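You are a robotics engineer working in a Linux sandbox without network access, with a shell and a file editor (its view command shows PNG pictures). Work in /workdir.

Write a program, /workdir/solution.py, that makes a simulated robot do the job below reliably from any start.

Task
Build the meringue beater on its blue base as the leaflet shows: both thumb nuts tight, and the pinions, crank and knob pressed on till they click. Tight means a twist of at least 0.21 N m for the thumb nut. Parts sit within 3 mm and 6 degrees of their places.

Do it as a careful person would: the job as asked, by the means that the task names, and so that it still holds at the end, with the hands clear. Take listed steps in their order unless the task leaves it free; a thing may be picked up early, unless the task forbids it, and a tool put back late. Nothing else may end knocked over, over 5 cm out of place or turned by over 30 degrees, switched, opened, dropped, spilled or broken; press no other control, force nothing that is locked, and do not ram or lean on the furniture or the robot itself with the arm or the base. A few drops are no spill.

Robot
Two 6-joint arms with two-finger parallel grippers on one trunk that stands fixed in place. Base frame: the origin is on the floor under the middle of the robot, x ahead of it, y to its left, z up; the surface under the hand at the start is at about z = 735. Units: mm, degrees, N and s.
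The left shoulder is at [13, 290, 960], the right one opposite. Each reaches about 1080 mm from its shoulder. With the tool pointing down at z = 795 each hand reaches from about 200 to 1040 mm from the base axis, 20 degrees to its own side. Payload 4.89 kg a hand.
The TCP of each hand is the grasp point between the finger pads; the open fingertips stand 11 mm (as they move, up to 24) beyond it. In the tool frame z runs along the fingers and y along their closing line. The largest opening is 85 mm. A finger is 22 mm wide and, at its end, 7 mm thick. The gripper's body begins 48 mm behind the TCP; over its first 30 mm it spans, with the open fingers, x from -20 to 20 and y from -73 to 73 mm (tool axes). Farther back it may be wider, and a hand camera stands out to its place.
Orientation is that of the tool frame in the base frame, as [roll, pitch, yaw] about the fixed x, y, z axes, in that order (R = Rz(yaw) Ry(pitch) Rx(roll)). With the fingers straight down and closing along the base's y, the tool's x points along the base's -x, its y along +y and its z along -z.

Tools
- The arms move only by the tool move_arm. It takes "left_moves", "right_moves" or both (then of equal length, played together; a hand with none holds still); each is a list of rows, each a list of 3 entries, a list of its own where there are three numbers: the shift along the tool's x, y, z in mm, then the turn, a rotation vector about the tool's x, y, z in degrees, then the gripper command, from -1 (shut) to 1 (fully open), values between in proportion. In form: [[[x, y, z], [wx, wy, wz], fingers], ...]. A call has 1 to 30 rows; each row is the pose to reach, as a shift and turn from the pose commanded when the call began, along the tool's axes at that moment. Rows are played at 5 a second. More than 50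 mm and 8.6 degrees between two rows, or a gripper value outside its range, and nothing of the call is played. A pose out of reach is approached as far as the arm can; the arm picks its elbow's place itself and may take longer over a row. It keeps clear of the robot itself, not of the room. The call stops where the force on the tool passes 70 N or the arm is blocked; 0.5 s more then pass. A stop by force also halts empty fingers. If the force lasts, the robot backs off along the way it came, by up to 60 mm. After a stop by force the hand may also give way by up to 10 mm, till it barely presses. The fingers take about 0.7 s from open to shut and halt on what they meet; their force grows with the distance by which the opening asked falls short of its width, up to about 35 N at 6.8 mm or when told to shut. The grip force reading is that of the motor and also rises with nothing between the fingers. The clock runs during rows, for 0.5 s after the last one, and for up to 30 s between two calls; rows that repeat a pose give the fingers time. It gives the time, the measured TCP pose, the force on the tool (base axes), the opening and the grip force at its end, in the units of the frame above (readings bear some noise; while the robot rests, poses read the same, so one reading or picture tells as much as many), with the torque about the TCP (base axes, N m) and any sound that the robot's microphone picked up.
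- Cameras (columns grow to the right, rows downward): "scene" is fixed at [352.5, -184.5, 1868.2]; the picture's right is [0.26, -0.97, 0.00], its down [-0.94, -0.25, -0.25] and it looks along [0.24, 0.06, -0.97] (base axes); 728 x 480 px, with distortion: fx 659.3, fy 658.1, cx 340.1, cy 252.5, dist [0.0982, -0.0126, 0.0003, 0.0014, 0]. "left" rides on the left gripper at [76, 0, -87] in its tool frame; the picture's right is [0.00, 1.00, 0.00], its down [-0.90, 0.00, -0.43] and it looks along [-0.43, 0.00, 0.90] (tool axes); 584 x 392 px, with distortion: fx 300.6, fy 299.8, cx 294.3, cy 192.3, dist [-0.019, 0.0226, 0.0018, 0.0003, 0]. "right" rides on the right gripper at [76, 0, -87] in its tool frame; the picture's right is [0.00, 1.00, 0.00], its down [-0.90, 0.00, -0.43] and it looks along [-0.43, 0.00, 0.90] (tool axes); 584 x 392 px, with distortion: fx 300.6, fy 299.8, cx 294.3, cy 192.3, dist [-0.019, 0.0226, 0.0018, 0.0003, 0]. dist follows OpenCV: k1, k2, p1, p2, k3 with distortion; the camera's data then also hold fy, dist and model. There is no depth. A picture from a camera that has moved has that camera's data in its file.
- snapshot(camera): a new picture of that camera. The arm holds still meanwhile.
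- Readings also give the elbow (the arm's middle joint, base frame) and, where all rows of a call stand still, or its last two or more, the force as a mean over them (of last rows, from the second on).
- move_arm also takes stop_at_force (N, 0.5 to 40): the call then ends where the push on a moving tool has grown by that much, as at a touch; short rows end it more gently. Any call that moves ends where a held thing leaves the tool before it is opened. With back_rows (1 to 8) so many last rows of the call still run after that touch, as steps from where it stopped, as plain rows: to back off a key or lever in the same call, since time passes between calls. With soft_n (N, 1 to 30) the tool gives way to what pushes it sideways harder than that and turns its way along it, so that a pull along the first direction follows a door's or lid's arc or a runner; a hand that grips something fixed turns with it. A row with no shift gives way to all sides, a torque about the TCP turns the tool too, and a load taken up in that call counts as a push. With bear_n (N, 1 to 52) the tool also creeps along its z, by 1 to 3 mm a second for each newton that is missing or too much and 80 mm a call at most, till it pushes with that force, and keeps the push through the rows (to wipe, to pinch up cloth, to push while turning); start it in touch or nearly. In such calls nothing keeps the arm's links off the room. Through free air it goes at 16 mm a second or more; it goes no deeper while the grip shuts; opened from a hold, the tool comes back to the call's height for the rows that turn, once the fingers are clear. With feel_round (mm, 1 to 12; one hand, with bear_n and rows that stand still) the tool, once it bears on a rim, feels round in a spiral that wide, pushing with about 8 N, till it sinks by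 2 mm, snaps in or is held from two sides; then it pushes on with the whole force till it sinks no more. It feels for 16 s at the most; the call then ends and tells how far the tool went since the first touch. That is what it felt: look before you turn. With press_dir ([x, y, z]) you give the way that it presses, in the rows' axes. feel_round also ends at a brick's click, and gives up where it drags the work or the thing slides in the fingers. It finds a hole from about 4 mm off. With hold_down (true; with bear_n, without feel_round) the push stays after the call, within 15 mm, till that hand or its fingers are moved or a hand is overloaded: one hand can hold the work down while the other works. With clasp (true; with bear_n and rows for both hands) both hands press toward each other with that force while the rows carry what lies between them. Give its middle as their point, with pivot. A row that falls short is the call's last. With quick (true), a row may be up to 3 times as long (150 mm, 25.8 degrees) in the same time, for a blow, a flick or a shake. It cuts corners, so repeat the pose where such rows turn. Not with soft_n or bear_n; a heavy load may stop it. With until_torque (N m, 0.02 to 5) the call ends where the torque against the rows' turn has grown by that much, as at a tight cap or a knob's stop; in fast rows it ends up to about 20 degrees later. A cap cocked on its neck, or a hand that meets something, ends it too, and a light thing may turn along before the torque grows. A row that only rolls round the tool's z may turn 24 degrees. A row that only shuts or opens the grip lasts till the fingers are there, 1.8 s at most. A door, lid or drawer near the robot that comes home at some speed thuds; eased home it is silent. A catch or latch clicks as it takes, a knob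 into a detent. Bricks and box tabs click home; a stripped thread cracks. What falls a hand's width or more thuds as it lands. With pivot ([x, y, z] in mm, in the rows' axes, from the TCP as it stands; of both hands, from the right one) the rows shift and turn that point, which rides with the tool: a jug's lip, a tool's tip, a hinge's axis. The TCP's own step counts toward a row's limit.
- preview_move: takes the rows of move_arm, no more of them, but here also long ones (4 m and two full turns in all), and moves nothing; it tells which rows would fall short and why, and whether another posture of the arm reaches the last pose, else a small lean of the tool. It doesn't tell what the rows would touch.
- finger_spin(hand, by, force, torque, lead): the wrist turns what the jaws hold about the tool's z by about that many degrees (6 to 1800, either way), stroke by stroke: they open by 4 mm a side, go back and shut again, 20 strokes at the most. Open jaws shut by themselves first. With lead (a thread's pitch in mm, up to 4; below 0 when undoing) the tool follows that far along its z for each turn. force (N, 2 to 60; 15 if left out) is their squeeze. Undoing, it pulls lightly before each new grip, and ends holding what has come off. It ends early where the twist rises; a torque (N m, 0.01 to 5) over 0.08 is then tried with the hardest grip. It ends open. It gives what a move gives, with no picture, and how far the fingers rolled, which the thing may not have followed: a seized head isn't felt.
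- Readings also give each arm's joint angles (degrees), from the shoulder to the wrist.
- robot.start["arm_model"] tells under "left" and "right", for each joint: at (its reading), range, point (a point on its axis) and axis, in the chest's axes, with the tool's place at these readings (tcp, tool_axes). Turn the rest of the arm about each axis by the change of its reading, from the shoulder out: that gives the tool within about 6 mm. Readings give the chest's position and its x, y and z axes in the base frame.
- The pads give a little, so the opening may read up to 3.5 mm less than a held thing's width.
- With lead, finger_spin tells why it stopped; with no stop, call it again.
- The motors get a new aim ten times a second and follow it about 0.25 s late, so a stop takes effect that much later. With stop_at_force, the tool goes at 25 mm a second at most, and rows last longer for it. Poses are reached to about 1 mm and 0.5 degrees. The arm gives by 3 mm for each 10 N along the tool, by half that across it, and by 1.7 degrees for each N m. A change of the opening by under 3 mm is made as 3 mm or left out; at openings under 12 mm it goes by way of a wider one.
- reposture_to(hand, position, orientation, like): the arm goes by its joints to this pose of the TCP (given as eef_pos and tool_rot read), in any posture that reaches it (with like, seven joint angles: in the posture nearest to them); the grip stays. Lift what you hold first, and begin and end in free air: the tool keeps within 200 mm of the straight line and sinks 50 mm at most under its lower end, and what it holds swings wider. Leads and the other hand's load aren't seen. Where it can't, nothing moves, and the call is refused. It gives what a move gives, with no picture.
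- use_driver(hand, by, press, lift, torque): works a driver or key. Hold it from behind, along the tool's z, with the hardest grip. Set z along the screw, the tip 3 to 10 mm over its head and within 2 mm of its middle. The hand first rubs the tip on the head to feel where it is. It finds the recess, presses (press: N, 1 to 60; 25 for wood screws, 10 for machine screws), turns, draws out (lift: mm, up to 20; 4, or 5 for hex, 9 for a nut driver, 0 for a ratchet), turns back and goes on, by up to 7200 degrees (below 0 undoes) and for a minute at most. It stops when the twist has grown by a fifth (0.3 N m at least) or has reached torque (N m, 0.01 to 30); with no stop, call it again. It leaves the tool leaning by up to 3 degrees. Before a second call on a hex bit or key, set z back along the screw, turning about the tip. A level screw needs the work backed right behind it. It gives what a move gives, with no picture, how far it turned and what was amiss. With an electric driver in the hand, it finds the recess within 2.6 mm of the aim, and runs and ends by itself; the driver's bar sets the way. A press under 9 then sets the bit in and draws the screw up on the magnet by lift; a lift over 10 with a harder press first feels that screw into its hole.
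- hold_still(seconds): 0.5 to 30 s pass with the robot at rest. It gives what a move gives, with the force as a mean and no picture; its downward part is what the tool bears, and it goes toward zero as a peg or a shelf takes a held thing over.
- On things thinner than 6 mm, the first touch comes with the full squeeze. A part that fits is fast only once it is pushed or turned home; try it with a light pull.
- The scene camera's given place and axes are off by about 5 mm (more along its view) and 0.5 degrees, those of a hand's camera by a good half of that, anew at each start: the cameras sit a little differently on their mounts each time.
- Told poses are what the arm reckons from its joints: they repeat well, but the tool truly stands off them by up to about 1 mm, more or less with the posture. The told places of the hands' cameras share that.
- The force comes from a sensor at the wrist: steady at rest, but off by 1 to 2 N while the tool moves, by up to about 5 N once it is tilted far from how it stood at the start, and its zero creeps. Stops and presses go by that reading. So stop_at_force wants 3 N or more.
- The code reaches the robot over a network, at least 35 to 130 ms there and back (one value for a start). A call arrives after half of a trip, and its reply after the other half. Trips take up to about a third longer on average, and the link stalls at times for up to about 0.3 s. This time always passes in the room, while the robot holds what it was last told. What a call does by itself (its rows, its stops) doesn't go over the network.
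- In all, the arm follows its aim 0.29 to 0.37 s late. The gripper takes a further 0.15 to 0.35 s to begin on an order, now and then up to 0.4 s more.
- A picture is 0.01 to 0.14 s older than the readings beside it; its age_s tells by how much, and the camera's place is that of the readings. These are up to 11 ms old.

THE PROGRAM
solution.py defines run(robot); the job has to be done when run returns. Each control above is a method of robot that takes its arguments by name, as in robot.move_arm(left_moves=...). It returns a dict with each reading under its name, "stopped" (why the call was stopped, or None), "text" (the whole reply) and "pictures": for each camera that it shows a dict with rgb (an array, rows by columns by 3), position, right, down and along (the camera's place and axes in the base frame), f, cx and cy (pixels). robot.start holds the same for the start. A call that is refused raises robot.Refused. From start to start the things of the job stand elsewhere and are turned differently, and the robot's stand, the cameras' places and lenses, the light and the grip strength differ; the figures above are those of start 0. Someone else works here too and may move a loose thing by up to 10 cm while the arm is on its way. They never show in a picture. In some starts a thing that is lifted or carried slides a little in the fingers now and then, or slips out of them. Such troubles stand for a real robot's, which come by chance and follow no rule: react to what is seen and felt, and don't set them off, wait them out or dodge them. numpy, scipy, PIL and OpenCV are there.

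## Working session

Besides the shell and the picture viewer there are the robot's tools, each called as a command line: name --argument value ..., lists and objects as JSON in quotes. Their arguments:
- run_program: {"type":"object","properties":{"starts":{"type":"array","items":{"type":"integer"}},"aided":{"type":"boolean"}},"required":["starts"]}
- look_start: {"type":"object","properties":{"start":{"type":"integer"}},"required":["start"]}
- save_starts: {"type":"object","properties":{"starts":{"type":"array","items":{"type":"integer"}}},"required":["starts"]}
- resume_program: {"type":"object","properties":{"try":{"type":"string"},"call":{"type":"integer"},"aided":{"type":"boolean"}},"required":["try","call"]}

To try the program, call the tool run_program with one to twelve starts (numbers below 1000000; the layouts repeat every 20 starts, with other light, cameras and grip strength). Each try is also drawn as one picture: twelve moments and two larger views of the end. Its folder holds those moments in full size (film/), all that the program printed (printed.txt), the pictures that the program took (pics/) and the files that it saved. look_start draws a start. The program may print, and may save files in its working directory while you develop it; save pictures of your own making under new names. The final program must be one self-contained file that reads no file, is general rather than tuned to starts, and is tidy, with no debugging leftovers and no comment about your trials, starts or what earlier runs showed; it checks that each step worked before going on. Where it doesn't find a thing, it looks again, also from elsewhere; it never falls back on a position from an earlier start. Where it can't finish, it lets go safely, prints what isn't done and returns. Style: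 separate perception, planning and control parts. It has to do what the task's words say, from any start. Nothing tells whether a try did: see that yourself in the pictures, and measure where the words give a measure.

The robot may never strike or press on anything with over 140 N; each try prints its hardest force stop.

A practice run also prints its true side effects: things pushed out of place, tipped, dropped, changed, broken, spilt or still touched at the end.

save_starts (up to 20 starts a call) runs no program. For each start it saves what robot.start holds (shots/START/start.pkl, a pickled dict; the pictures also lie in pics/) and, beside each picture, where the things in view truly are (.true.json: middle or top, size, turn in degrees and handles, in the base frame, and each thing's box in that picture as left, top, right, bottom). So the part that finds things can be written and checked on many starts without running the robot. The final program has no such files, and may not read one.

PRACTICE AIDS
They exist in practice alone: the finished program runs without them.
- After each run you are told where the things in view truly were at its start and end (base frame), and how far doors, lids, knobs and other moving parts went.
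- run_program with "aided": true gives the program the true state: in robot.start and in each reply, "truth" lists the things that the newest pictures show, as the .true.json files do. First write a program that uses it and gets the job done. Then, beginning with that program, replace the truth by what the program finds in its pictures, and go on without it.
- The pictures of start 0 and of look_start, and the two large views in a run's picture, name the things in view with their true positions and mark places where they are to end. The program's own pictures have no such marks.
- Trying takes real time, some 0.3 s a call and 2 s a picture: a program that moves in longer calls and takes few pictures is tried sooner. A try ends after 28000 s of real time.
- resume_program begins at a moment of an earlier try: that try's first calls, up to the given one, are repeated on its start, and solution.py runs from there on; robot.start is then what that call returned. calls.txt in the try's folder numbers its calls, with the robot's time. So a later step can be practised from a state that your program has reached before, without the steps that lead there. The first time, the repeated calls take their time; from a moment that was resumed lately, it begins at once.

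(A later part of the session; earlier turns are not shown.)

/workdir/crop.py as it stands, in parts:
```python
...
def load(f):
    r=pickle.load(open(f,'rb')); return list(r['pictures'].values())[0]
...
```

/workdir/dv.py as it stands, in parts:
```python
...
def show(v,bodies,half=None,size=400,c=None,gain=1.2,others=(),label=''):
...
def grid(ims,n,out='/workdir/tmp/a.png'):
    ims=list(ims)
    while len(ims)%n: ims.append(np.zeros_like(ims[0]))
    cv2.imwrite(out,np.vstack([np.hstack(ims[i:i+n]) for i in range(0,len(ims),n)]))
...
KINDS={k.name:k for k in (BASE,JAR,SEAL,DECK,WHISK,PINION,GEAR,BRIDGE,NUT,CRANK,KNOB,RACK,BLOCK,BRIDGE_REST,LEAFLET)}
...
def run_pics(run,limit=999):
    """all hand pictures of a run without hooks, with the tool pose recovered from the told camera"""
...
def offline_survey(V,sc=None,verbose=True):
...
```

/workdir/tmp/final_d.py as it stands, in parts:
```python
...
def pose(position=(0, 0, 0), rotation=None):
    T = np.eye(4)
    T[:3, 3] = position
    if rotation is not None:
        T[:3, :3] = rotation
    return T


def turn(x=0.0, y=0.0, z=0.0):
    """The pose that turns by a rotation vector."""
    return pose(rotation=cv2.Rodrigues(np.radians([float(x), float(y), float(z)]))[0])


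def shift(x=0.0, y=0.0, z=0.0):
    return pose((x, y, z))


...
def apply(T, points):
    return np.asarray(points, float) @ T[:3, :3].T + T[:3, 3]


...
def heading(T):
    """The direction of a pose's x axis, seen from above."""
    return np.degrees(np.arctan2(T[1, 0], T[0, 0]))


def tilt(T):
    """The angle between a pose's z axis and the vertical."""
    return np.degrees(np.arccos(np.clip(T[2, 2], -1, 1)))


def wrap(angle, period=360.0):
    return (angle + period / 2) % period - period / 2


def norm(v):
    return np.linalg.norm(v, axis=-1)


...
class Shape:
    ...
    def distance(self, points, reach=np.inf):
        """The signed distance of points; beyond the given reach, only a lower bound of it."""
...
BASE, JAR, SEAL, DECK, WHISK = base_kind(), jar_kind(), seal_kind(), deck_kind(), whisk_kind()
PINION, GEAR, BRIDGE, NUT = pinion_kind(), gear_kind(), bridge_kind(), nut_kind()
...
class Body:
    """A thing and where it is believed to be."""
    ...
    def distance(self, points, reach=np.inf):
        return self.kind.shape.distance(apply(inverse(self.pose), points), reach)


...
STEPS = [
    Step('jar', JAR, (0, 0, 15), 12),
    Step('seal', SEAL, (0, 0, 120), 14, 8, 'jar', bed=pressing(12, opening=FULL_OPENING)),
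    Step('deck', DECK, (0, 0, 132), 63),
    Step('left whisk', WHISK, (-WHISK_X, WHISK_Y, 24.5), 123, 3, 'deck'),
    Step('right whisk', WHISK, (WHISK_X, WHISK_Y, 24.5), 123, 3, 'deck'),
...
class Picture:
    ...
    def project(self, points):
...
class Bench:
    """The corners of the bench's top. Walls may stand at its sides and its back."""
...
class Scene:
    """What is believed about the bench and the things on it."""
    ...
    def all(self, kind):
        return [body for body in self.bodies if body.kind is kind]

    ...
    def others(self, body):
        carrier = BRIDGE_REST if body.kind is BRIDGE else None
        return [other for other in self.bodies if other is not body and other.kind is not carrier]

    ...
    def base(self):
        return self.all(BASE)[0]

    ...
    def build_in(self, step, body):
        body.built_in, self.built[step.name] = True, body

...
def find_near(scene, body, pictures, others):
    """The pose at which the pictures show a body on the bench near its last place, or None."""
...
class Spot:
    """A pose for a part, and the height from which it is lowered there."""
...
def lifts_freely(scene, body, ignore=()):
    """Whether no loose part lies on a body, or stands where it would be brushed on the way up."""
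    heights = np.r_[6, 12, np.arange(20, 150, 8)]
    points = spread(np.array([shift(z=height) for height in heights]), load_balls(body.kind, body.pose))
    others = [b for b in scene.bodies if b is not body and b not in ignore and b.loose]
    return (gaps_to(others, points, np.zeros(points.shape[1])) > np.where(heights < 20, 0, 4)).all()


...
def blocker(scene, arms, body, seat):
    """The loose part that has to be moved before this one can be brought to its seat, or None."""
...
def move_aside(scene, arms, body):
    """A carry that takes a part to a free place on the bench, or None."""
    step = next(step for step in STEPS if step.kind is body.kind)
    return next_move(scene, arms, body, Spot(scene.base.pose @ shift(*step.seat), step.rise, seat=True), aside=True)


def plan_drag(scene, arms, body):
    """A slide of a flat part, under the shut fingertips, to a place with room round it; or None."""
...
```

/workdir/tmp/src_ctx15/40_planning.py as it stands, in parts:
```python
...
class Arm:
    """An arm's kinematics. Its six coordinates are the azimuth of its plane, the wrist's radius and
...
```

run_program --starts '[348,349,350,351,352,353,364,365,366,367,358,355]'

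```text
start 348: the program ran to its end; ended at 1452 s after 502 calls; force stops 0; side effects: none; picture: runs/046_start348/film.png
truly, at the start (base frame, mm): beater base middle [820.0, -95.0, 829.0], turned -92.0 degrees; beater jar middle [546.0, 107.0, 791.0], turned 22.0 degrees; jar seal middle [873.0, 111.0, 741.0], turned -91.0 degrees; gear deck middle [890.0, -335.0, 752.0], turned -90.0 degrees; beater whisk middle [877.0, 112.0, 805.0], turned 58.0 degrees; beater whisk middle [769.0, 57.0, 805.0], turned 30.0 degrees; red drive gear middle [613.0, -119.0, 763.0], turned -94.0 degrees; gear bridge middle [778.0, -359.0, 754.0], turned -87.0 degrees; brass pinion middle [740.0, 127.0, 743.0], turned -106.0 degrees; brass pinion middle [929.0, -198.0, 743.0], turned -66.0 degrees; thumb nut middle [622.0, 8.0, 743.0], turned -78.0 degrees; thumb nut middle [695.0, -352.0, 743.0], turned -87.0 degrees; beater crank middle [550.0, -404.0, 744.0], turned 9.0 degrees; wooden crank knob middle [928.0, -46.0, 746.0], turned 8.0 degrees; whisk rack middle [835.0, 255.0, 800.0], turned -90.0 degrees; bridge rest middle [773.0, -359.0, 743.0], turned -87.0 degrees
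truly, at the end (base frame, mm): beater base middle [821.0, -95.0, 829.0], turned -92.0 degrees; beater jar middle [820.0, -95.0, 806.0], turned 18.0 degrees; jar seal middle [820.0, -94.0, 860.0], turned 77.0 degrees; gear deck middle [821.0, -95.0, 884.0], turned -92.0 degrees; beater whisk middle [808.0, -116.0, 829.0], turned -11.0 degrees; beater whisk middle [810.0, -74.0, 829.0], turned 72.0 degrees; red drive gear middle [841.0, -96.0, 897.0], turned -106.0 degrees; gear bridge middle [833.0, -95.0, 904.0], turned -92.0 degrees; brass pinion middle [810.0, -74.0, 891.0], turned -92.0 degrees; brass pinion middle [808.0, -116.0, 891.0], turned -61.0 degrees; thumb nut middle [823.0, -13.0, 915.0], turned -141.0 degrees; thumb nut middle [818.0, -177.0, 915.0], turned 24.0 degrees; beater crank middle [841.0, -119.0, 924.0], turned -91.0 degrees; wooden crank knob middle [840.0, -145.0, 937.0], turned 155.0 degrees
Trouble: the fingers missed the seal.
The beater is built.

start 349: the program ran to its end; ended at 1261 s after 448 calls; force stops 0; side effects: none; picture: runs/046_start349/film.png
truly, at the start (base frame, mm): beater base middle [811.0, -37.0, 829.0], turned -80.0 degrees; beater jar middle [523.0, 71.0, 791.0], turned 25.0 degrees; jar seal middle [754.0, 163.0, 741.0], turned -91.0 degrees; gear deck middle [836.0, -302.0, 752.0], turned 85.0 degrees; beater whisk middle [681.0, 56.0, 805.0], turned 113.0 degrees; beater whisk middle [607.0, 338.0, 805.0], turned 139.0 degrees; red drive gear middle [641.0, -146.0, 763.0], turned 88.0 degrees; gear bridge middle [715.0, -299.0, 754.0], turned -89.0 degrees; brass pinion middle [649.0, 38.0, 743.0], turned 136.0 degrees; brass pinion middle [593.0, -41.0, 743.0], turned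 153.0 degrees; thumb nut middle [552.0, -199.0, 743.0], turned -2.0 degrees; thumb nut middle [493.0, -146.0, 743.0], turned 168.0 degrees; beater crank middle [619.0, -360.0, 744.0], turned -32.0 degrees; wooden crank knob middle [450.0, 207.0, 746.0], turned 44.0 degrees; whisk rack middle [785.0, 305.0, 800.0], turned -90.0 degrees; gear block middle [637.0, -225.0, 744.0], turned -90.0 degrees
truly, at the end (base frame, mm): beater base middle [811.0, -37.0, 829.0], turned -80.0 degrees; beater jar middle [812.0, -38.0, 806.0], turned 21.0 degrees; jar seal middle [812.0, -38.0, 861.0], turned -94.0 degrees; gear deck middle [812.0, -37.0, 884.0], turned -80.0 degrees; beater whisk middle [796.0, -18.0, 829.0], turned 47.0 degrees; beater whisk middle [803.0, -59.0, 829.0], turned 156.0 degrees; red drive gear middle [831.0, -34.0, 897.0], turned 11.0 degrees; gear bridge middle [823.0, -35.0, 904.0], turned -80.0 degrees; brass pinion middle [803.0, -59.0, 891.0], turned -108.0 degrees; brass pinion middle [796.0, -18.0, 891.0], turned 103.0 degrees; thumb nut middle [826.0, -118.0, 915.0], turned 66.0 degrees; thumb nut middle [797.0, 43.0, 915.0], turned 167.0 degrees; beater crank middle [835.0, -58.0, 924.0], turned -80.0 degrees; wooden crank knob middle [840.0, -83.0, 936.0], turned 157.0 degrees
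The beater is built.

start 350: the program ran to its end; ended at 1387 s after 496 calls; force stops 0; side effects: none; picture: runs/046_start350/film.png
truly, at the start (base frame, mm): beater base middle [654.0, -58.0, 829.0], turned -91.0 degrees; beater jar middle [575.0, 158.0, 791.0], turned -88.0 degrees; jar seal middle [745.0, 157.0, 741.0], turned -97.0 degrees; gear deck middle [738.0, -290.0, 752.0], turned -86.0 degrees; beater whisk middle [763.0, 336.0, 805.0], turned -19.0 degrees; beater whisk middle [817.0, 218.0, 805.0], turned 123.0 degrees; red drive gear middle [429.0, -380.0, 763.0], turned -58.0 degrees; gear bridge middle [623.0, -293.0, 754.0], turned -90.0 degrees; brass pinion middle [771.0, 18.0, 743.0], turned -7.0 degrees; brass pinion middle [551.0, -9.0, 743.0], turned -47.0 degrees; thumb nut middle [416.0, 202.0, 743.0], turned -32.0 degrees; thumb nut middle [421.0, -203.0, 743.0], turned 62.0 degrees; beater crank middle [502.0, -339.0, 744.0], turned -85.0 degrees; wooden crank knob middle [532.0, -145.0, 746.0], turned -107.0 degrees; bridge rest middle [618.0, -293.0, 743.0], turned -90.0 degrees; gear block middle [537.0, -225.0, 744.0], turned -90.0 degrees
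truly, at the end (base frame, mm): beater base middle [654.0, -58.0, 829.0], turned -91.0 degrees; beater jar middle [655.0, -58.0, 806.0], turned -114.0 degrees; jar seal middle [655.0, -58.0, 860.0], turned -174.0 degrees; gear deck middle [655.0, -58.0, 884.0], turned -91.0 degrees; beater whisk middle [643.0, -78.0, 829.0], turned -122.0 degrees; beater whisk middle [644.0, -37.0, 829.0], turned 97.0 degrees; red drive gear middle [675.0, -59.0, 897.0], turned -61.0 degrees; gear bridge middle [666.0, -58.0, 904.0], turned -91.0 degrees; brass pinion middle [644.0, -37.0, 891.0], turned 36.0 degrees; brass pinion middle [643.0, -78.0, 891.0], turned 16.0 degrees; thumb nut middle [656.0, 24.0, 915.0], turned -43.0 degrees; thumb nut middle [653.0, -140.0, 915.0], turned 103.0 degrees; beater crank middle [674.0, -83.0, 924.0], turned -91.0 degrees; wooden crank knob middle [674.0, -108.0, 937.0], turned 163.0 degrees
The beater is built.

start 351: the program ran to its end; ended at 1417 s after 510 calls; force stops 0; side effects: none; picture: runs/046_start351/film.png
truly, at the start (base frame, mm): beater base middle [878.0, -99.0, 829.0], turned -87.0 degrees; beater jar middle [635.0, -132.0, 791.0], turned -174.0 degrees; jar seal middle [942.0, 101.0, 741.0], turned -171.0 degrees; gear deck middle [942.0, -329.0, 752.0], turned -97.0 degrees; beater whisk middle [787.0, 216.0, 753.0], turned 112.0 degrees; beater whisk middle [798.0, 286.0, 805.0], turned -138.0 degrees; red drive gear middle [637.0, -1.0, 763.0], turned -57.0 degrees; gear bridge middle [831.0, -340.0, 754.0], turned -90.0 degrees; brass pinion middle [639.0, 148.0, 743.0], turned 159.0 degrees; brass pinion middle [993.0, -144.0, 743.0], turned -116.0 degrees; thumb nut middle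 [763.0, 92.0, 743.0], turned -98.0 degrees; thumb nut middle [690.0, 87.0, 743.0], turned 24.0 degrees; beater crank middle [724.0, -364.0, 744.0], turned -45.0 degrees; wooden crank knob middle [843.0, 61.0, 746.0], turned -91.0 degrees; gear block middle [737.0, -275.0, 744.0], turned -90.0 degrees; bridge rest middle [825.0, -340.0, 743.0], turned -90.0 degrees
truly, at the end (base frame, mm): beater base middle [847.0, -105.0, 829.0], turned -88.0 degrees; beater jar middle [847.0, -104.0, 806.0], turned -156.0 degrees; gear deck middle [847.0, -104.0, 884.0], turned -88.0 degrees; beater whisk middle [837.0, -126.0, 829.0], turned 8.0 degrees; beater whisk middle [835.0, -84.0, 829.0], turned 164.0 degrees; red drive gear middle [867.0, -104.0, 897.0], turned -73.0 degrees; gear bridge middle [858.0, -104.0, 904.0], turned -88.0 degrees; brass pinion middle [835.0, -84.0, 891.0], turned -143.0 degrees; brass pinion middle [837.0, -126.0, 891.0], turned -121.0 degrees; thumb nut middle [850.0, -186.0, 915.0], turned -32.0 degrees; thumb nut middle [843.0, -23.0, 915.0], turned 23.0 degrees; beater crank middle [868.0, -127.0, 924.0], turned -87.0 degrees; wooden crank knob middle [869.0, -152.0, 937.0], turned 139.0 degrees
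The beater is built.

start 352: the program ran to its end; ended at 1396 s after 490 calls; force stops 0; side effects: none; picture: runs/046_start352/film.png
truly, at the start (base frame, mm): beater base middle [682.0, -56.0, 829.0], turned -87.0 degrees; beater jar middle [468.0, 53.0, 791.0], turned 98.0 degrees; jar seal middle [744.0, 152.0, 741.0], turned -102.0 degrees; gear deck middle [738.0, -295.0, 752.0], turned -94.0 degrees; beater whisk middle [464.0, 276.0, 805.0], turned -80.0 degrees; beater whisk middle [667.0, 191.0, 805.0], turned 107.0 degrees; red drive gear middle [401.0, -252.0, 763.0], turned -173.0 degrees; gear bridge middle [615.0, -290.0, 754.0], turned -93.0 degrees; brass pinion middle [788.0, -82.0, 743.0], turned -123.0 degrees; brass pinion middle [512.0, -83.0, 743.0], turned 50.0 degrees; thumb nut middle [559.0, 54.0, 743.0], turned -89.0 degrees; thumb nut middle [380.0, -92.0, 743.0], turned 124.0 degrees; beater crank middle [478.0, -317.0, 744.0], turned 7.0 degrees; wooden crank knob middle [484.0, 402.0, 746.0], turned 22.0 degrees; whisk rack middle [685.0, 305.0, 800.0], turned -90.0 degrees; bridge rest middle [609.0, -290.0, 743.0], turned -93.0 degrees
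truly, at the end (base frame, mm): beater base middle [681.0, -56.0, 829.0], turned -87.0 degrees; beater jar middle [682.0, -56.0, 806.0], turned 85.0 degrees; jar seal middle [682.0, -56.0, 860.0], turned 175.0 degrees; gear deck middle [682.0, -55.0, 884.0], turned -87.0 degrees; beater whisk middle [669.0, -35.0, 829.0], turned -105.0 degrees; beater whisk middle [671.0, -77.0, 829.0], turned 94.0 degrees; red drive gear middle [702.0, -55.0, 897.0], turned -118.0 degrees; gear bridge middle [693.0, -55.0, 904.0], turned -87.0 degrees; brass pinion middle [671.0, -77.0, 891.0], turned 180.0 degrees; brass pinion middle [669.0, -35.0, 891.0], turned 44.0 degrees; thumb nut middle [686.0, -138.0, 915.0], turned 21.0 degrees; thumb nut middle [677.0, 26.0, 915.0], turned 85.0 degrees; beater crank middle [703.0, -79.0, 924.0], turned -87.0 degrees; wooden crank knob middle [704.0, -105.0, 936.0], turned 92.0 degrees
Trouble: the knob cannot be taken that way.
The beater is built.

start 353: the program ran to its end; ended at 1552 s after 559 calls; force stops 0; side effects: none; picture: runs/046_start353/film.png
truly, at the start (base frame, mm): beater base middle [844.0, -87.0, 829.0], turned 174.0 degrees; beater jar middle [716.0, 113.0, 791.0], turned 116.0 degrees; jar seal middle [895.0, 135.0, 741.0], turned -87.0 degrees; gear deck middle [890.0, -285.0, 752.0], turned -90.0 degrees; beater whisk middle [612.0, 213.0, 805.0], turned 105.0 degrees; beater whisk middle [881.0, 87.0, 752.0], turned -25.0 degrees; red drive gear middle [746.0, -486.0, 763.0], turned 152.0 degrees; gear bridge middle [770.0, -297.0, 754.0], turned -82.0 degrees; brass pinion middle [909.0, 43.0, 743.0], turned 84.0 degrees; brass pinion middle [639.0, -89.0, 743.0], turned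 -144.0 degrees; thumb nut middle [663.0, -29.0, 743.0], turned -23.0 degrees; thumb nut middle [652.0, -301.0, 743.0], turned 151.0 degrees; beater crank middle [533.0, -125.0, 744.0], turned -104.0 degrees; wooden crank knob middle [714.0, 340.0, 746.0], turned -16.0 degrees; gear block middle [687.0, -225.0, 744.0], turned -90.0 degrees; bridge rest middle [765.0, -298.0, 743.0], turned -82.0 degrees
truly, at the end (base frame, mm): beater base middle [800.0, -100.0, 829.0], turned 175.0 degrees; beater jar middle [801.0, -100.0, 806.0], turned 129.0 degrees; jar seal middle [801.0, -100.0, 860.0], turned -162.0 degrees; gear deck middle [800.0, -100.0, 884.0], turned 175.0 degrees; beater whisk middle [823.0, -90.0, 829.0], turned 100.0 degrees; beater whisk middle [781.0, -86.0, 829.0], turned 54.0 degrees; red drive gear middle [798.0, -121.0, 897.0], turned -47.0 degrees; gear bridge middle [799.0, -112.0, 904.0], turned 175.0 degrees; brass pinion middle [781.0, -86.0, 891.0], turned 84.0 degrees; brass pinion middle [823.0, -90.0, 891.0], turned 176.0 degrees; thumb nut middle [718.0, -94.0, 915.0], turned -47.0 degrees; thumb nut middle [882.0, -107.0, 915.0], turned 121.0 degrees; beater crank middle [774.0, -119.0, 924.0], turned 175.0 degrees; wooden crank knob middle [748.0, -117.0, 936.0], turned 104.0 degrees
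The beater is built.

start 364: the program ran to its end; ended at 1425 s after 486 calls; force stops 0; side effects: none; picture: runs/046_start364/film.png
truly, at the start (base frame, mm): beater base middle [700.0, -33.0, 829.0], turned -91.0 degrees; beater jar middle [513.0, 371.0, 791.0], turned 79.0 degrees; jar seal middle [679.0, 190.0, 741.0], turned -88.0 degrees; gear deck middle [736.0, -310.0, 752.0], turned -85.0 degrees; beater whisk middle [490.0, 217.0, 805.0], turned 7.0 degrees; beater whisk middle [696.0, 372.0, 805.0], turned -41.0 degrees; red drive gear middle [447.0, -35.0, 763.0], turned 51.0 degrees; gear bridge middle [615.0, -299.0, 754.0], turned -84.0 degrees; brass pinion middle [461.0, -156.0, 743.0], turned 165.0 degrees; brass pinion middle [531.0, 143.0, 743.0], turned -9.0 degrees; thumb nut middle [420.0, -211.0, 743.0], turned -52.0 degrees; thumb nut middle [462.0, -336.0, 743.0], turned 21.0 degrees; beater crank middle [570.0, -52.0, 744.0], turned 33.0 degrees; wooden crank knob middle [568.0, 22.0, 746.0], turned -5.0 degrees; bridge rest middle [609.0, -299.0, 743.0], turned -84.0 degrees; gear block middle [537.0, -225.0, 744.0], turned -90.0 degrees
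truly, at the end (base frame, mm): beater base middle [700.0, -33.0, 829.0], turned -91.0 degrees; beater jar middle [700.0, -34.0, 806.0], turned 34.0 degrees; jar seal middle [700.0, -34.0, 860.0], turned -90.0 degrees; gear deck middle [700.0, -33.0, 884.0], turned -91.0 degrees; beater whisk middle [688.0, -12.0, 829.0], turned -16.0 degrees; beater whisk middle [687.0, -54.0, 829.0], turned -156.0 degrees; red drive gear middle [720.0, -34.0, 897.0], turned 14.0 degrees; gear bridge middle [711.0, -33.0, 904.0], turned -91.0 degrees; brass pinion middle [687.0, -54.0, 891.0], turned 123.0 degrees; brass pinion middle [688.0, -12.0, 891.0], turned -57.0 degrees; thumb nut middle [698.0, -115.0, 915.0], turned -8.0 degrees; thumb nut middle [701.0, 49.0, 915.0], turned -33.0 degrees; beater crank middle [719.0, -57.0, 924.0], turned -91.0 degrees; wooden crank knob middle [718.0, -82.0, 937.0], turned 71.0 degrees
The beater is built.

start 365: the program ran to its end; ended at 1403 s after 494 calls; force stops 0; side effects: none; picture: runs/046_start365/film.png
truly, at the start (base frame, mm): beater base middle [806.0, -86.0, 829.0], turned -83.0 degrees; beater jar middle [647.0, 317.0, 791.0], turned 111.0 degrees; jar seal middle [835.0, 111.0, 741.0], turned -99.0 degrees; gear deck middle [888.0, -360.0, 752.0], turned -84.0 degrees; beater whisk middle [710.0, 170.0, 805.0], turned -161.0 degrees; beater whisk middle [878.0, 35.0, 759.0], turned 52.0 degrees; red drive gear middle [516.0, -167.0, 763.0], turned 131.0 degrees; gear bridge middle [781.0, -340.0, 754.0], turned -90.0 degrees; brass pinion middle [694.0, -72.0, 743.0], turned -25.0 degrees; brass pinion middle [607.0, -139.0, 743.0], turned 130.0 degrees; thumb nut middle [647.0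, -388.0, 743.0], turned 168.0 degrees; thumb nut middle [580.0, -40.0, 743.0], turned 37.0 degrees; beater crank middle [575.0, -287.0, 744.0], turned 88.0 degrees; wooden crank knob middle [670.0, 92.0, 746.0], turned 74.0 degrees; gear block middle [687.0, -275.0, 744.0], turned -90.0 degrees; bridge rest middle [775.0, -340.0, 743.0], turned -90.0 degrees
truly, at the end (base frame, mm): beater base middle [806.0, -86.0, 829.0], turned -83.0 degrees; beater jar middle [807.0, -87.0, 806.0], turned 78.0 degrees; jar seal middle [806.0, -86.0, 860.0], turned 137.0 degrees; gear deck middle [806.0, -86.0, 884.0], turned -83.0 degrees; beater whisk middle [792.0, -67.0, 829.0], turned -164.0 degrees; beater whisk middle [797.0, -108.0, 829.0], turned 40.0 degrees; red drive gear middle [826.0, -84.0, 897.0], turned 132.0 degrees; gear bridge middle [818.0, -85.0, 904.0], turned -83.0 degrees; brass pinion middle [797.0, -108.0, 891.0], turned 26.0 degrees; brass pinion middle [792.0, -67.0, 891.0], turned 159.0 degrees; thumb nut middle [796.0, -5.0, 915.0], turned -119.0 degrees; thumb nut middle [817.0, -168.0, 915.0], turned -77.0 degrees; beater crank middle [829.0, -108.0, 924.0], turned -83.0 degrees; wooden crank knob middle [833.0, -133.0, 936.0], turned -174.0 degrees
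Trouble: the deck slipped out of the fingers.
The beater is built.

start 366: the program ran to its end; ended at 1307 s after 439 calls; force stops 0; side effects: none; picture: runs/046_start366/film.png
truly, at the start (base frame, mm): beater base middle [768.0, -48.0, 829.0], turned -144.0 degrees; beater jar middle [700.0, 138.0, 791.0], turned -90.0 degrees; jar seal middle [840.0, 151.0, 741.0], turned -96.0 degrees; gear deck middle [840.0, -285.0, 752.0], turned -90.0 degrees; beater whisk middle [697.0, 286.0, 805.0], turned -106.0 degrees; beater whisk middle [708.0, 385.0, 805.0], turned 117.0 degrees; red drive gear middle [519.0, -230.0, 763.0], turned 137.0 degrees; gear bridge middle [731.0, -290.0, 754.0], turned -90.0 degrees; brass pinion middle [583.0, -94.0, 743.0], turned -179.0 degrees; brass pinion middle [637.0, 294.0, 743.0], turned 56.0 degrees; thumb nut middle [512.0, -93.0, 743.0], turned -149.0 degrees; thumb nut middle [529.0, 17.0, 743.0], turned 1.0 degrees; beater crank middle [571.0, -355.0, 744.0], turned 76.0 degrees; wooden crank knob middle [551.0, 180.0, 746.0], turned -138.0 degrees; gear block middle [637.0, -225.0, 744.0], turned -90.0 degrees; bridge rest middle [725.0, -290.0, 743.0], turned -90.0 degrees
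truly, at the end (base frame, mm): beater base middle [768.0, -48.0, 829.0], turned -144.0 degrees; beater jar middle [768.0, -47.0, 806.0], turned -101.0 degrees; jar seal middle [768.0, -47.0, 860.0], turned 138.0 degrees; gear deck middle [769.0, -48.0, 884.0], turned -144.0 degrees; beater whisk middle [779.0, -26.0, 829.0], turned 173.0 degrees; beater whisk middle [745.0, -50.0, 829.0], turned 143.0 degrees; red drive gear middle [780.0, -64.0, 897.0], turned 80.0 degrees; gear bridge middle [775.0, -57.0, 904.0], turned -144.0 degrees; brass pinion middle [745.0, -50.0, 891.0], turned -139.0 degrees; brass pinion middle [779.0, -26.0, 891.0], turned 60.0 degrees; thumb nut middle [835.0, 0.0, 915.0], turned 139.0 degrees; thumb nut middle [702.0, -95.0, 915.0], turned -5.0 degrees; beater crank middle [760.0, -78.0, 924.0], turned -144.0 degrees; wooden crank knob middle [739.0, -92.0, 936.0], turned 156.0 degrees
The beater is built.

start 367: the program ran to its end; ended at 1327 s after 450 calls; force stops 0; side effects: none; picture: runs/046_start367/film.png
truly, at the start (base frame, mm): beater base middle [762.0, -101.0, 829.0], turned 170.0 degrees; beater jar middle [454.0, 202.0, 791.0], turned 58.0 degrees; jar seal middle [763.0, 97.0, 741.0], turned -6.0 degrees; gear deck middle [836.0, -299.0, 752.0], turned -86.0 degrees; beater whisk middle [805.0, 375.0, 805.0], turned -165.0 degrees; beater whisk middle [598.0, 8.0, 805.0], turned 146.0 degrees; red drive gear middle [598.0, -400.0, 763.0], turned -153.0 degrees; gear bridge middle [707.0, -349.0, 754.0], turned -88.0 degrees; brass pinion middle [686.0, 195.0, 743.0], turned 157.0 degrees; brass pinion middle [534.0, -252.0, 743.0], turned -104.0 degrees; thumb nut middle [551.0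, -173.0, 743.0], turned -75.0 degrees; thumb nut middle [555.0, -121.0, 743.0], turned -63.0 degrees; beater crank middle [603.0, -188.0, 744.0], turned -87.0 degrees; wooden crank knob middle [617.0, 277.0, 746.0], turned 68.0 degrees; bridge rest middle [702.0, -349.0, 743.0], turned -88.0 degrees; gear block middle [637.0, -275.0, 744.0], turned -90.0 degrees
truly, at the end (base frame, mm): beater base middle [762.0, -101.0, 829.0], turned 170.0 degrees; beater jar middle [763.0, -101.0, 806.0], turned 20.0 degrees; gear deck middle [763.0, -101.0, 884.0], turned 170.0 degrees; beater whisk middle [745.0, -85.0, 829.0], turned 80.0 degrees; beater whisk middle [786.0, -92.0, 829.0], turned -178.0 degrees; red drive gear middle [759.0, -121.0, 897.0], turned -55.0 degrees; gear bridge middle [761.0, -113.0, 904.0], turned 170.0 degrees; brass pinion middle [745.0, -85.0, 891.0], turned 84.0 degrees; brass pinion middle [786.0, -92.0, 891.0], turned -134.0 degrees; thumb nut middle [682.0, -87.0, 915.0], turned -123.0 degrees; thumb nut middle [843.0, -115.0, 915.0], turned -158.0 degrees; beater crank middle [736.0, -117.0, 924.0], turned 170.0 degrees; wooden crank knob middle [711.0, -113.0, 937.0], turned 155.0 degrees
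The beater is built.

start 358: the program ran to its end; ended at 1490 s after 544 calls; force stops 0; side effects: none; picture: runs/046_start358/film.png
truly, at the start (base frame, mm): beater base middle [850.0, -40.0, 829.0], turned -100.0 degrees; beater jar middle [710.0, 199.0, 791.0], turned 101.0 degrees; jar seal middle [846.0, 160.0, 741.0], turned -87.0 degrees; gear deck middle [880.0, -294.0, 752.0], turned -91.0 degrees; beater whisk middle [604.0, 161.0, 805.0], turned 77.0 degrees; beater whisk middle [691.0, 325.0, 805.0], turned -45.0 degrees; red drive gear middle [584.0, -9.0, 763.0], turned -175.0 degrees; gear bridge middle [781.0, -290.0, 754.0], turned -90.0 degrees; brass pinion middle [691.0, -113.0, 743.0], turned -98.0 degrees; brass pinion middle [586.0, -325.0, 743.0], turned -105.0 degrees; thumb nut middle [576.0, -180.0, 743.0], turned -67.0 degrees; thumb nut middle [570.0, -265.0, 743.0], turned 178.0 degrees; beater crank middle [798.0, -490.0, 744.0], turned -28.0 degrees; wooden crank knob middle [656.0, 54.0, 746.0], turned 5.0 degrees; whisk rack middle [835.0, 305.0, 800.0], turned -90.0 degrees; gear block middle [687.0, -225.0, 744.0], turned -90.0 degrees
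truly, at the end (base frame, mm): beater base middle [828.0, -45.0, 829.0], turned -100.0 degrees; beater jar middle [828.0, -45.0, 806.0], turned -31.0 degrees; jar seal middle [828.0, -45.0, 860.0], turned -152.0 degrees; gear deck middle [828.0, -44.0, 884.0], turned -100.0 degrees; beater whisk middle [821.0, -21.0, 829.0], turned 8.0 degrees; beater whisk middle [813.0, -63.0, 829.0], turned -36.0 degrees; red drive gear middle [847.0, -49.0, 897.0], turned 142.0 degrees; gear bridge middle [839.0, -47.0, 904.0], turned -101.0 degrees; brass pinion middle [813.0, -63.0, 891.0], turned -42.0 degrees; brass pinion middle [821.0, -21.0, 891.0], turned -27.0 degrees; thumb nut middle [842.0, 36.0, 915.0], turned -26.0 degrees; thumb nut middle [813.0, -125.0, 915.0], turned -129.0 degrees; beater crank middle [843.0, -72.0, 924.0], turned -99.0 degrees; wooden crank knob middle [839.0, -98.0, 936.0], turned -75.0 degrees
Trouble: the crank slipped out of the fingers.
The beater is built.

start 355: the program ran to its end; ended at 1923 s after 641 calls; force stops 0; side effects: none; picture: runs/046_start355/film.png
truly, at the start (base frame, mm): beater base middle [769.0, -29.0, 829.0], turned -94.0 degrees; beater jar middle [649.0, 158.0, 791.0], turned 174.0 degrees; jar seal middle [783.0, 156.0, 741.0], turned -92.0 degrees; gear deck middle [839.0, -299.0, 752.0], turned -90.0 degrees; beater whisk middle [766.0, 136.0, 805.0], turned -105.0 degrees; beater whisk middle [644.0, 351.0, 805.0], turned -155.0 degrees; red drive gear middle [650.0, -96.0, 763.0], turned -8.0 degrees; gear bridge middle [734.0, -278.0, 754.0], turned -90.0 degrees; brass pinion middle [709.0, 268.0, 743.0], turned 145.0 degrees; brass pinion middle [437.0, 118.0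, 743.0], turned -90.0 degrees; thumb nut middle [662.0, -283.0, 743.0], turned -26.0 degrees; thumb nut middle [515.0, 157.0, 743.0], turned 127.0 degrees; beater crank middle [604.0, -383.0, 744.0], turned -129.0 degrees; wooden crank knob middle [660.0, -28.0, 746.0], turned 96.0 degrees; gear block middle [637.0, -225.0, 744.0], turned -90.0 degrees; bridge rest middle [728.0, -278.0, 743.0], turned -90.0 degrees
truly, at the end (base frame, mm): beater base middle [769.0, -29.0, 829.0], turned -94.0 degrees; beater jar middle [768.0, -30.0, 806.0], turned 161.0 degrees; jar seal middle [768.0, -30.0, 860.0], turned 108.0 degrees; gear deck middle [769.0, -30.0, 884.0], turned -94.0 degrees; beater whisk middle [756.0, -50.0, 829.0], turned -91.0 degrees; beater whisk middle [758.0, -8.0, 829.0], turned -168.0 degrees; red drive gear middle [789.0, -31.0, 897.0], turned -76.0 degrees; gear bridge middle [781.0, -30.0, 904.0], turned -94.0 degrees; brass pinion middle [756.0, -50.0, 891.0], turned 59.0 degrees; brass pinion middle [758.0, -8.0, 891.0], turned -155.0 degrees; thumb nut middle [763.0, -111.0, 915.0], turned 16.0 degrees; thumb nut middle [775.0, 53.0, 915.0], turned 51.0 degrees; beater crank middle [789.0, -54.0, 924.0], turned -92.0 degrees; wooden crank knob middle [788.0, -80.0, 937.0], turned -163.0 degrees
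Trouble: the deck slipped out of the fingers.
Trouble: the bridge slipped out of the fingers.
Trouble: the bridge cannot be found or taken.
Trouble: the bridge cannot be found or taken.
Trouble: the bridge cannot be found or taken.
Trouble: the bridge cannot be found or taken.
Trouble: the bridge cannot be found or taken.
Trouble: the knob cannot be taken that way.
Trouble: the knob cannot be taken that way.
The beater is built.
```

```bash
cd /workdir; cat > c1.py <<'E'
from dv import *
ims=[]
for run,c in (('046_start351',(847,-104,860)),('046_start367',(763,-101,860))):
    V=run_pics(run); c=np.array(c,float)
    sc=[]
    for v in V[len(V)//3:]:
        d=c-v.eye; el=np.degrees(np.arcsin(-d[2]/np.linalg.norm(d)))
        u=v.project(c)
        if (c-v.eye)@v.camera[:3,2]>50 and 40<u[0]<544 and 30<u[1]<300: sc.append((el+np.linalg.norm(d)/40,v))
    sc.sort(key=lambda t:t[0])
    for s,v in sc[:4]: ims.append(show(v,[],half=110,size=260,c=c,label=run[-3:]))
grid(ims,4)
V=run_pics('046_start355'); print(' '.join(v.name for v in V))
E
python3 c1.py 2>&1 | head -c 2000
```

```text
3l 6l 8l 14r 17r 19r 26l 28l 32l 40l 44l 51l 59r 61r 65r 73r 84l 87l 90l 99l 101l 108l 115r 123r 125r 128r 130r 132r 136r 146r 148r 151r 153r 155r 158r 160r 162r 166r 176r 178r 180r 182r 186r 192r 194r 202r 207l 209l 212l 221l 223l 231l 235r 237r 239r 242r 245r 254r 256r 266r 273r 278l 280l 283l 291l 294l 300l 305r 313r 319l 321l 324l 333l 335l 341l 349r 355r 358r 361r 365r 371r 373r 379r 383r 385r 387r 389r 392r 394r 396r 398r 400r 403r 405r 407r 409r 411r 414r 421r 429r 431r 434r 441r 449r 451r 454r 462r 464r 471r 477l 479l 482l 490l 492l 498l 500l 512l 518r 520r 523r 529r 531r 537r 539r 550r 553r 555r 558r 564r 572r 574r 577r 584r 586r 592r 595r 602r 605r 607r 612l 615l 622r 624r 626r 628r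 635l 638l 642l 648l 659r 661r 663r 665r 668r 674r 676r 682r 686r 692r 695r 697r
```

View /workdir/tmp/a.png

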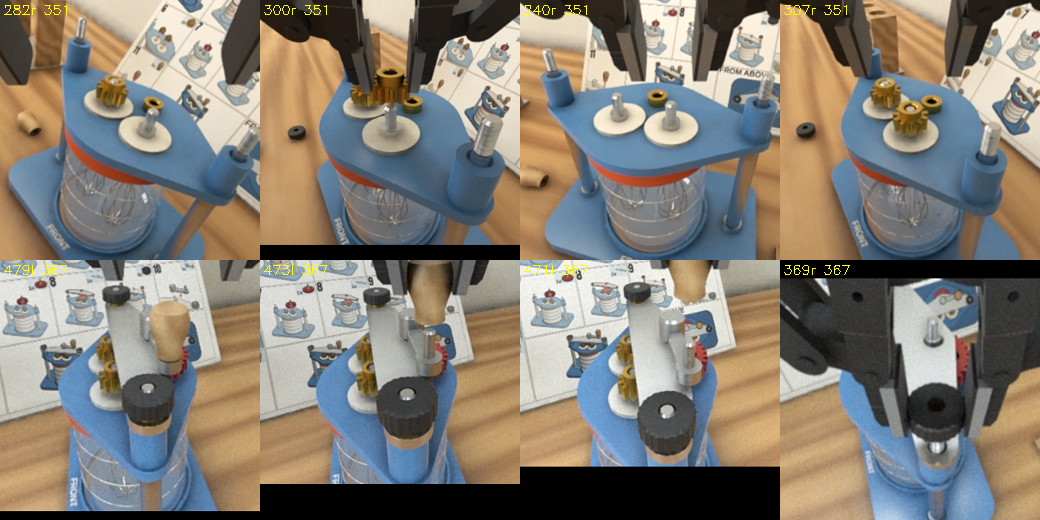

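View /workdir/runs/046_start355/film.png

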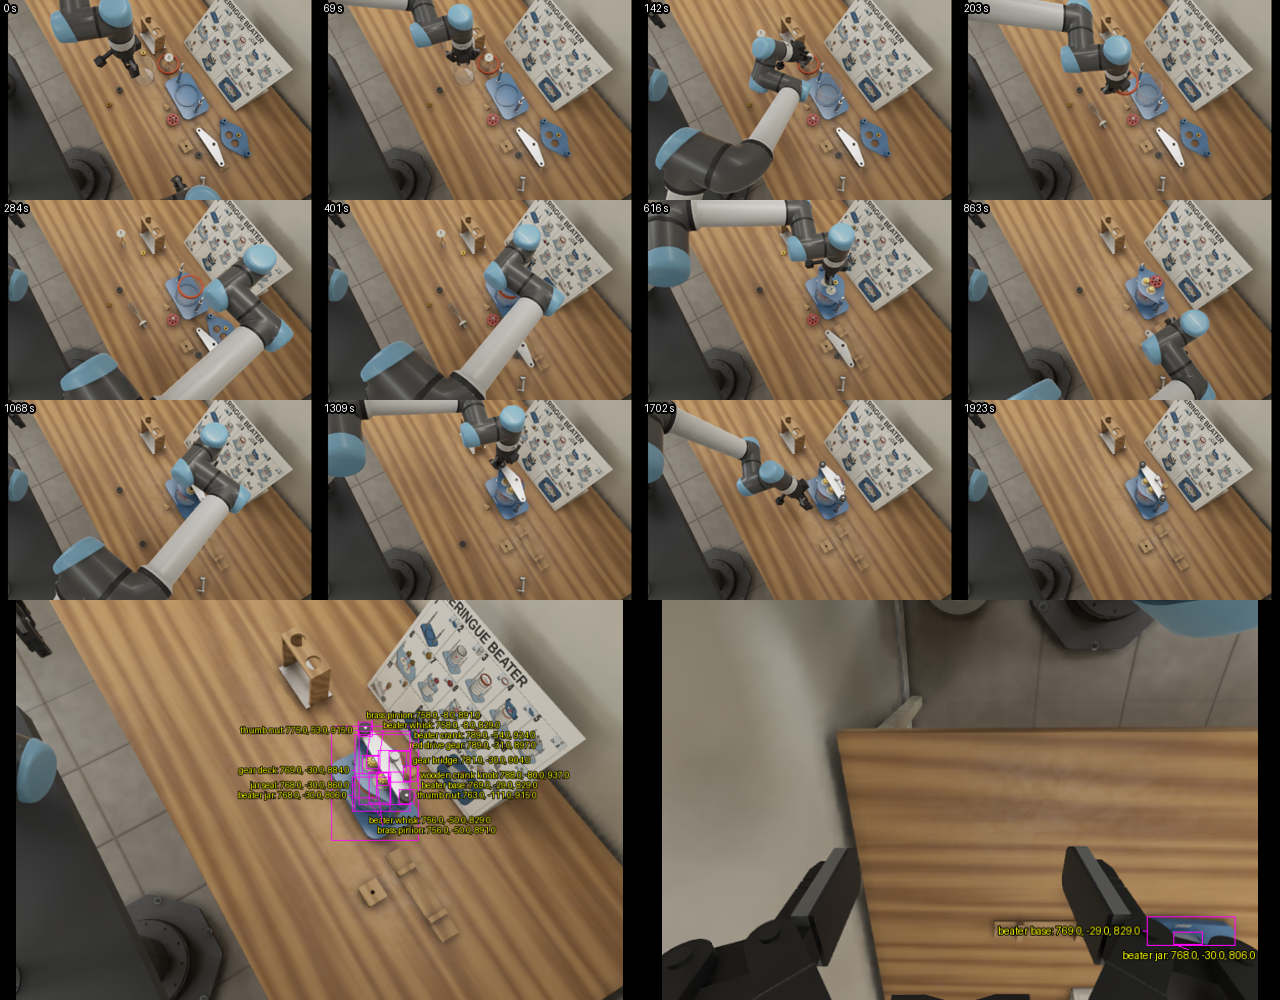

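```bash
cd /workdir && cat > c2.py <<'E'
from dv import *
V={v.n:v for v in run_pics('046_start355')}
ims=[]
for n in (355,365,371,373,379,383,385,387,389,403,407,409,411,414,421,429):
    v=V[n]; im=v.data['rgb'][::-1,::-1,::-1].copy(); im=cv2.resize(im,(350,235),interpolation=cv2.INTER_AREA); cv2.putText(im,v.name,(3,14),0,0.45,(0,255,255),1); ims.append(im)
grid(ims,4)
E
python3 c2.py 2>&1 | head -c 2000; sed -n 325,392p runs/046_start355/calls.txt | awk '{printf "%s %s %s | ",$1,$2,substr($4,1,4)}'
```

```text
325 786.6 move | 326 792.3 move | 327 792.3 snap | 328 795.6 move | 329 795.7 snap | 330 797.1 move | 331 800.6 move | 332 802.3 move | 333 803.9 move | 334 805.6 move | 335 805.7 snap | 336 814.4 move | 337 816.7 move | 338 816.8 snap | 339 820.9 move | 340 821.0 snap | 341 839.0 move | 342 839.1 snap | 343 844.1 move | 344 844.2 snap | 345 862.9 move | 346 863.0 snap | 347 866.5 move | 348 866.6 snap | 349 884.0 move | 350 884.1 snap | 351 888.3 move | 352 888.3 snap | 353 906.5 move | 354 906.5 snap | 355 910.1 move | 356 910.2 snap | 357 927.0 move | 358 927.0 snap | 359 929.7 move | 360 929.8 snap | 361 948.3 move | 362 948.4 snap | 363 951.9 move | 364 952.0 snap | 365 954.2 move | 366 956.3 move | 367 956.4 snap | 368 959.2 move | 369 961.6 move | 370 963.4 move | 371 965.8 move | 372 969.3 move | 373 969.4 snap | 374 972.0 move | 375 974.4 move | 376 976.2 move | 377 977.7 move | 378 979.5 move | 379 988.7 move | 380 990.7 move | 381 990.7 snap | 382 993.4 move | 383 993.5 snap | 384 998.0 move | 385 1000.4 move | 386 1000.5 snap | 387 1003.1 move | 388 1005.5 move | 389 1007.2 move | 390 1009.7 move | 391 1013.1 move | 392 1013.2 snap | 
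```

View /workdir/tmp/a.png

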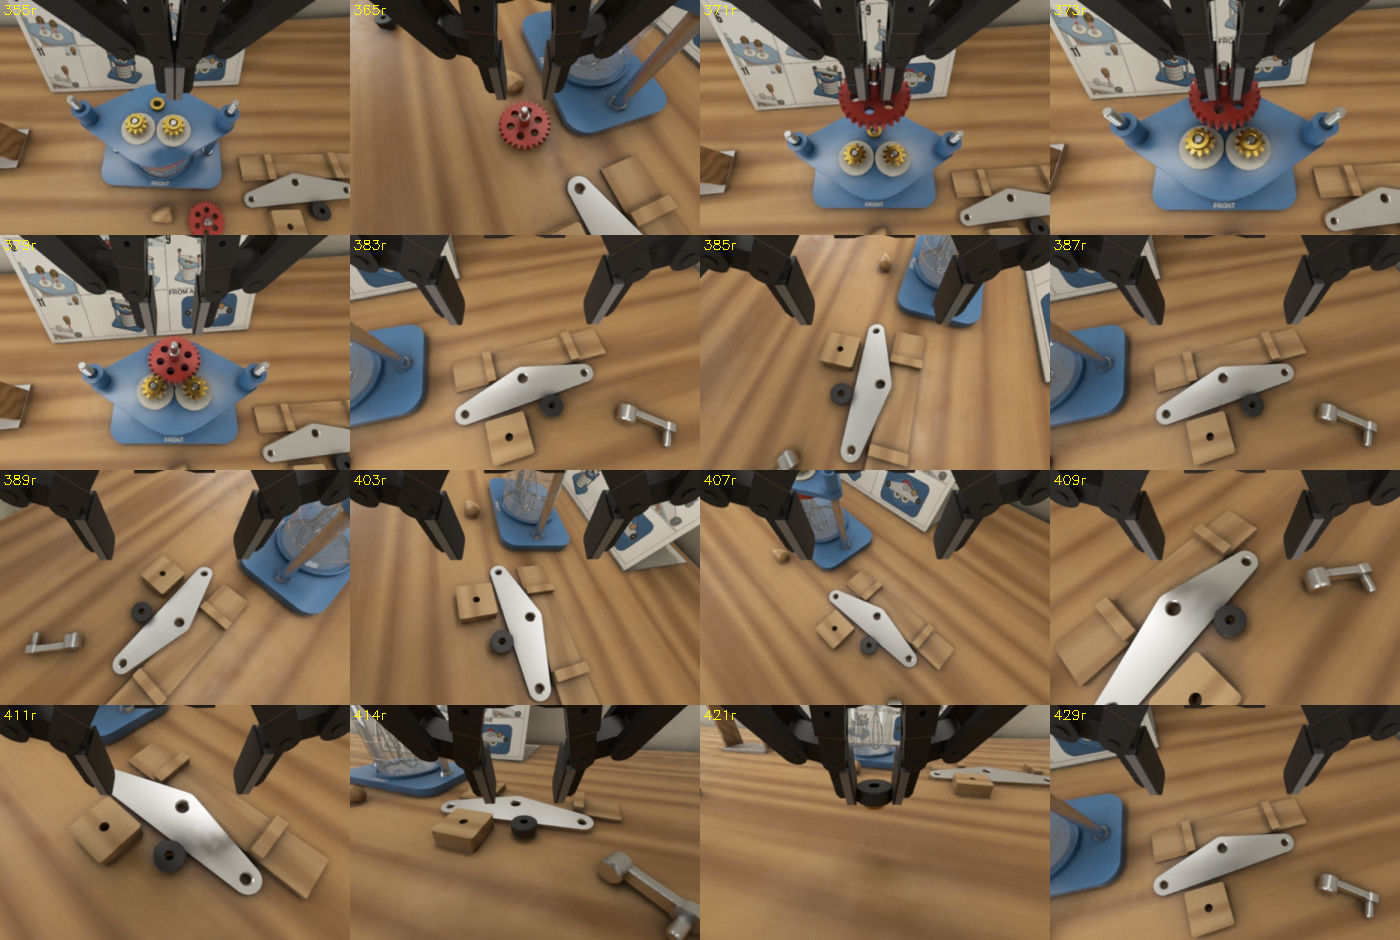

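```bash
cd /workdir && cat > c6.py <<'E'
from dv import *
import os
VV=run_pics('046_start355'); V={v.n:v for v in VV}
if not os.path.exists('tmp/s355.pkl'):
    sc=offline_survey(VV[:6],verbose=False); pickle.dump((sc.bench.low,sc.bench.high,[(b.kind.name,b.pose) for b in sc.bodies]),open('tmp/s355.pkl','wb'))
lo,hi,B=pickle.load(open('tmp/s355.pkl','rb'))
sc=Scene(); sc.bench=Bench(lo,hi); sc.bodies=[Body(KINDS[k],T,k=='base') for k,T in B]
if abs(wrap(heading(sc.base.pose)+94))>90: sc.base.pose=sc.base.pose@turn(z=180)
for st in STEPS[:8]:
    b=[b for b in sc.all(st.kind) if b.loose][0]; b.pose=sc.seat(st); sc.build_in(st,b)
arms=[Arm(1),Arm(-1)]; br=sc.all(BRIDGE)[0]; sc.bridge=br; sc.fallen={DECK,BRIDGE}; st=STEPS[8]
if __name__=='__main__':
  for ns in ((383,385),(387,389),(405,407)):
    br.pose=shift(700,-260,735)@turn(z=-80)
    T=find_near(sc,br,[V[n] for n in ns],sc.others(br)); br.pose=T
    print(ns,T[:3,3],heading(T),tilt(T),[(o.kind.name,round(float(o.distance(apply(T,BRIDGE.shape.skin)).min()),1)) for o in sc.bodies if o is not br and o.distance(apply(T,BRIDGE.shape.skin)).min()<20])
    seat=Spot(sc.seat(st),st.rise,seat=True); t=time.time()
    bl=blocker(sc,arms,br,seat)
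    print('  lifts',lifts_freely(sc,br),'blocker',bl and bl.kind.name, bl and lifts_freely(sc,bl), bl and bool(move_aside(sc,arms,bl)),'drag',bool(plan_drag(sc,arms,br)),f'{time.time()-t:.0f}s')
E
python3 c6.py 2>&1 | head -c 3000; sed -n '/^def load_balls/,/^def gaps(/p' src/40_planning.py
```

```text
(383, 385) [ 683.67 -261.04  737.07] -86.80341756937561 9.767095723205669 [('bridge rest', 0.2), ('nut', -0.2), ('block', 6.6)]
  lifts False blocker None None None drag False 5s
(387, 389) [ 683.55 -260.97  737.51] -86.7749028376532 10.467890495802925 [('bridge rest', 0.2), ('nut', -0.4), ('block', 6.4)]
  lifts False blocker None None None drag False 5s
(405, 407) [ 683.86 -261.08  735.21] -86.78268301285529 0.03321293783780213 [('bridge rest', -1.8), ('nut', -0.2), ('block', 7.4)]
  lifts False blocker nut True True drag True 11s
def load_balls(kind, held):
    """The same for a thing that is held."""
    skin = kind.shape.skin[::len(kind.shape.skin) // 260 + 1]
    return np.c_[apply(held, skin), np.zeros(len(skin))]


def spread(tools, balls):
    return np.einsum('pij,nj->pni', tools[:, :3, :3], balls[:, :3]) + tools[:, None, :3, 3]


def gaps_to(bodies, points, radii):
    """For each row of balls, the least gap between them and the bodies."""
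    flat, sizes = points.reshape(-1, 3), np.tile(radii, len(points))
    least = np.full(len(flat), FAR)
    for body in bodies:
        corners = apply(body.pose, body.kind.shape.corners)
        outside = np.maximum(corners.min(0) - flat, flat - corners.max(0)).max(1)
        near = np.flatnonzero(outside - sizes < least)
        if len(near):
            least[near] = np.minimum(least[near], body.distance(flat[near]) - sizes[near])
    return least.reshape(len(points), -1).min(1)


def gaps(scene, arm, tools, opening, ignore=(), leeway=0.0):
```

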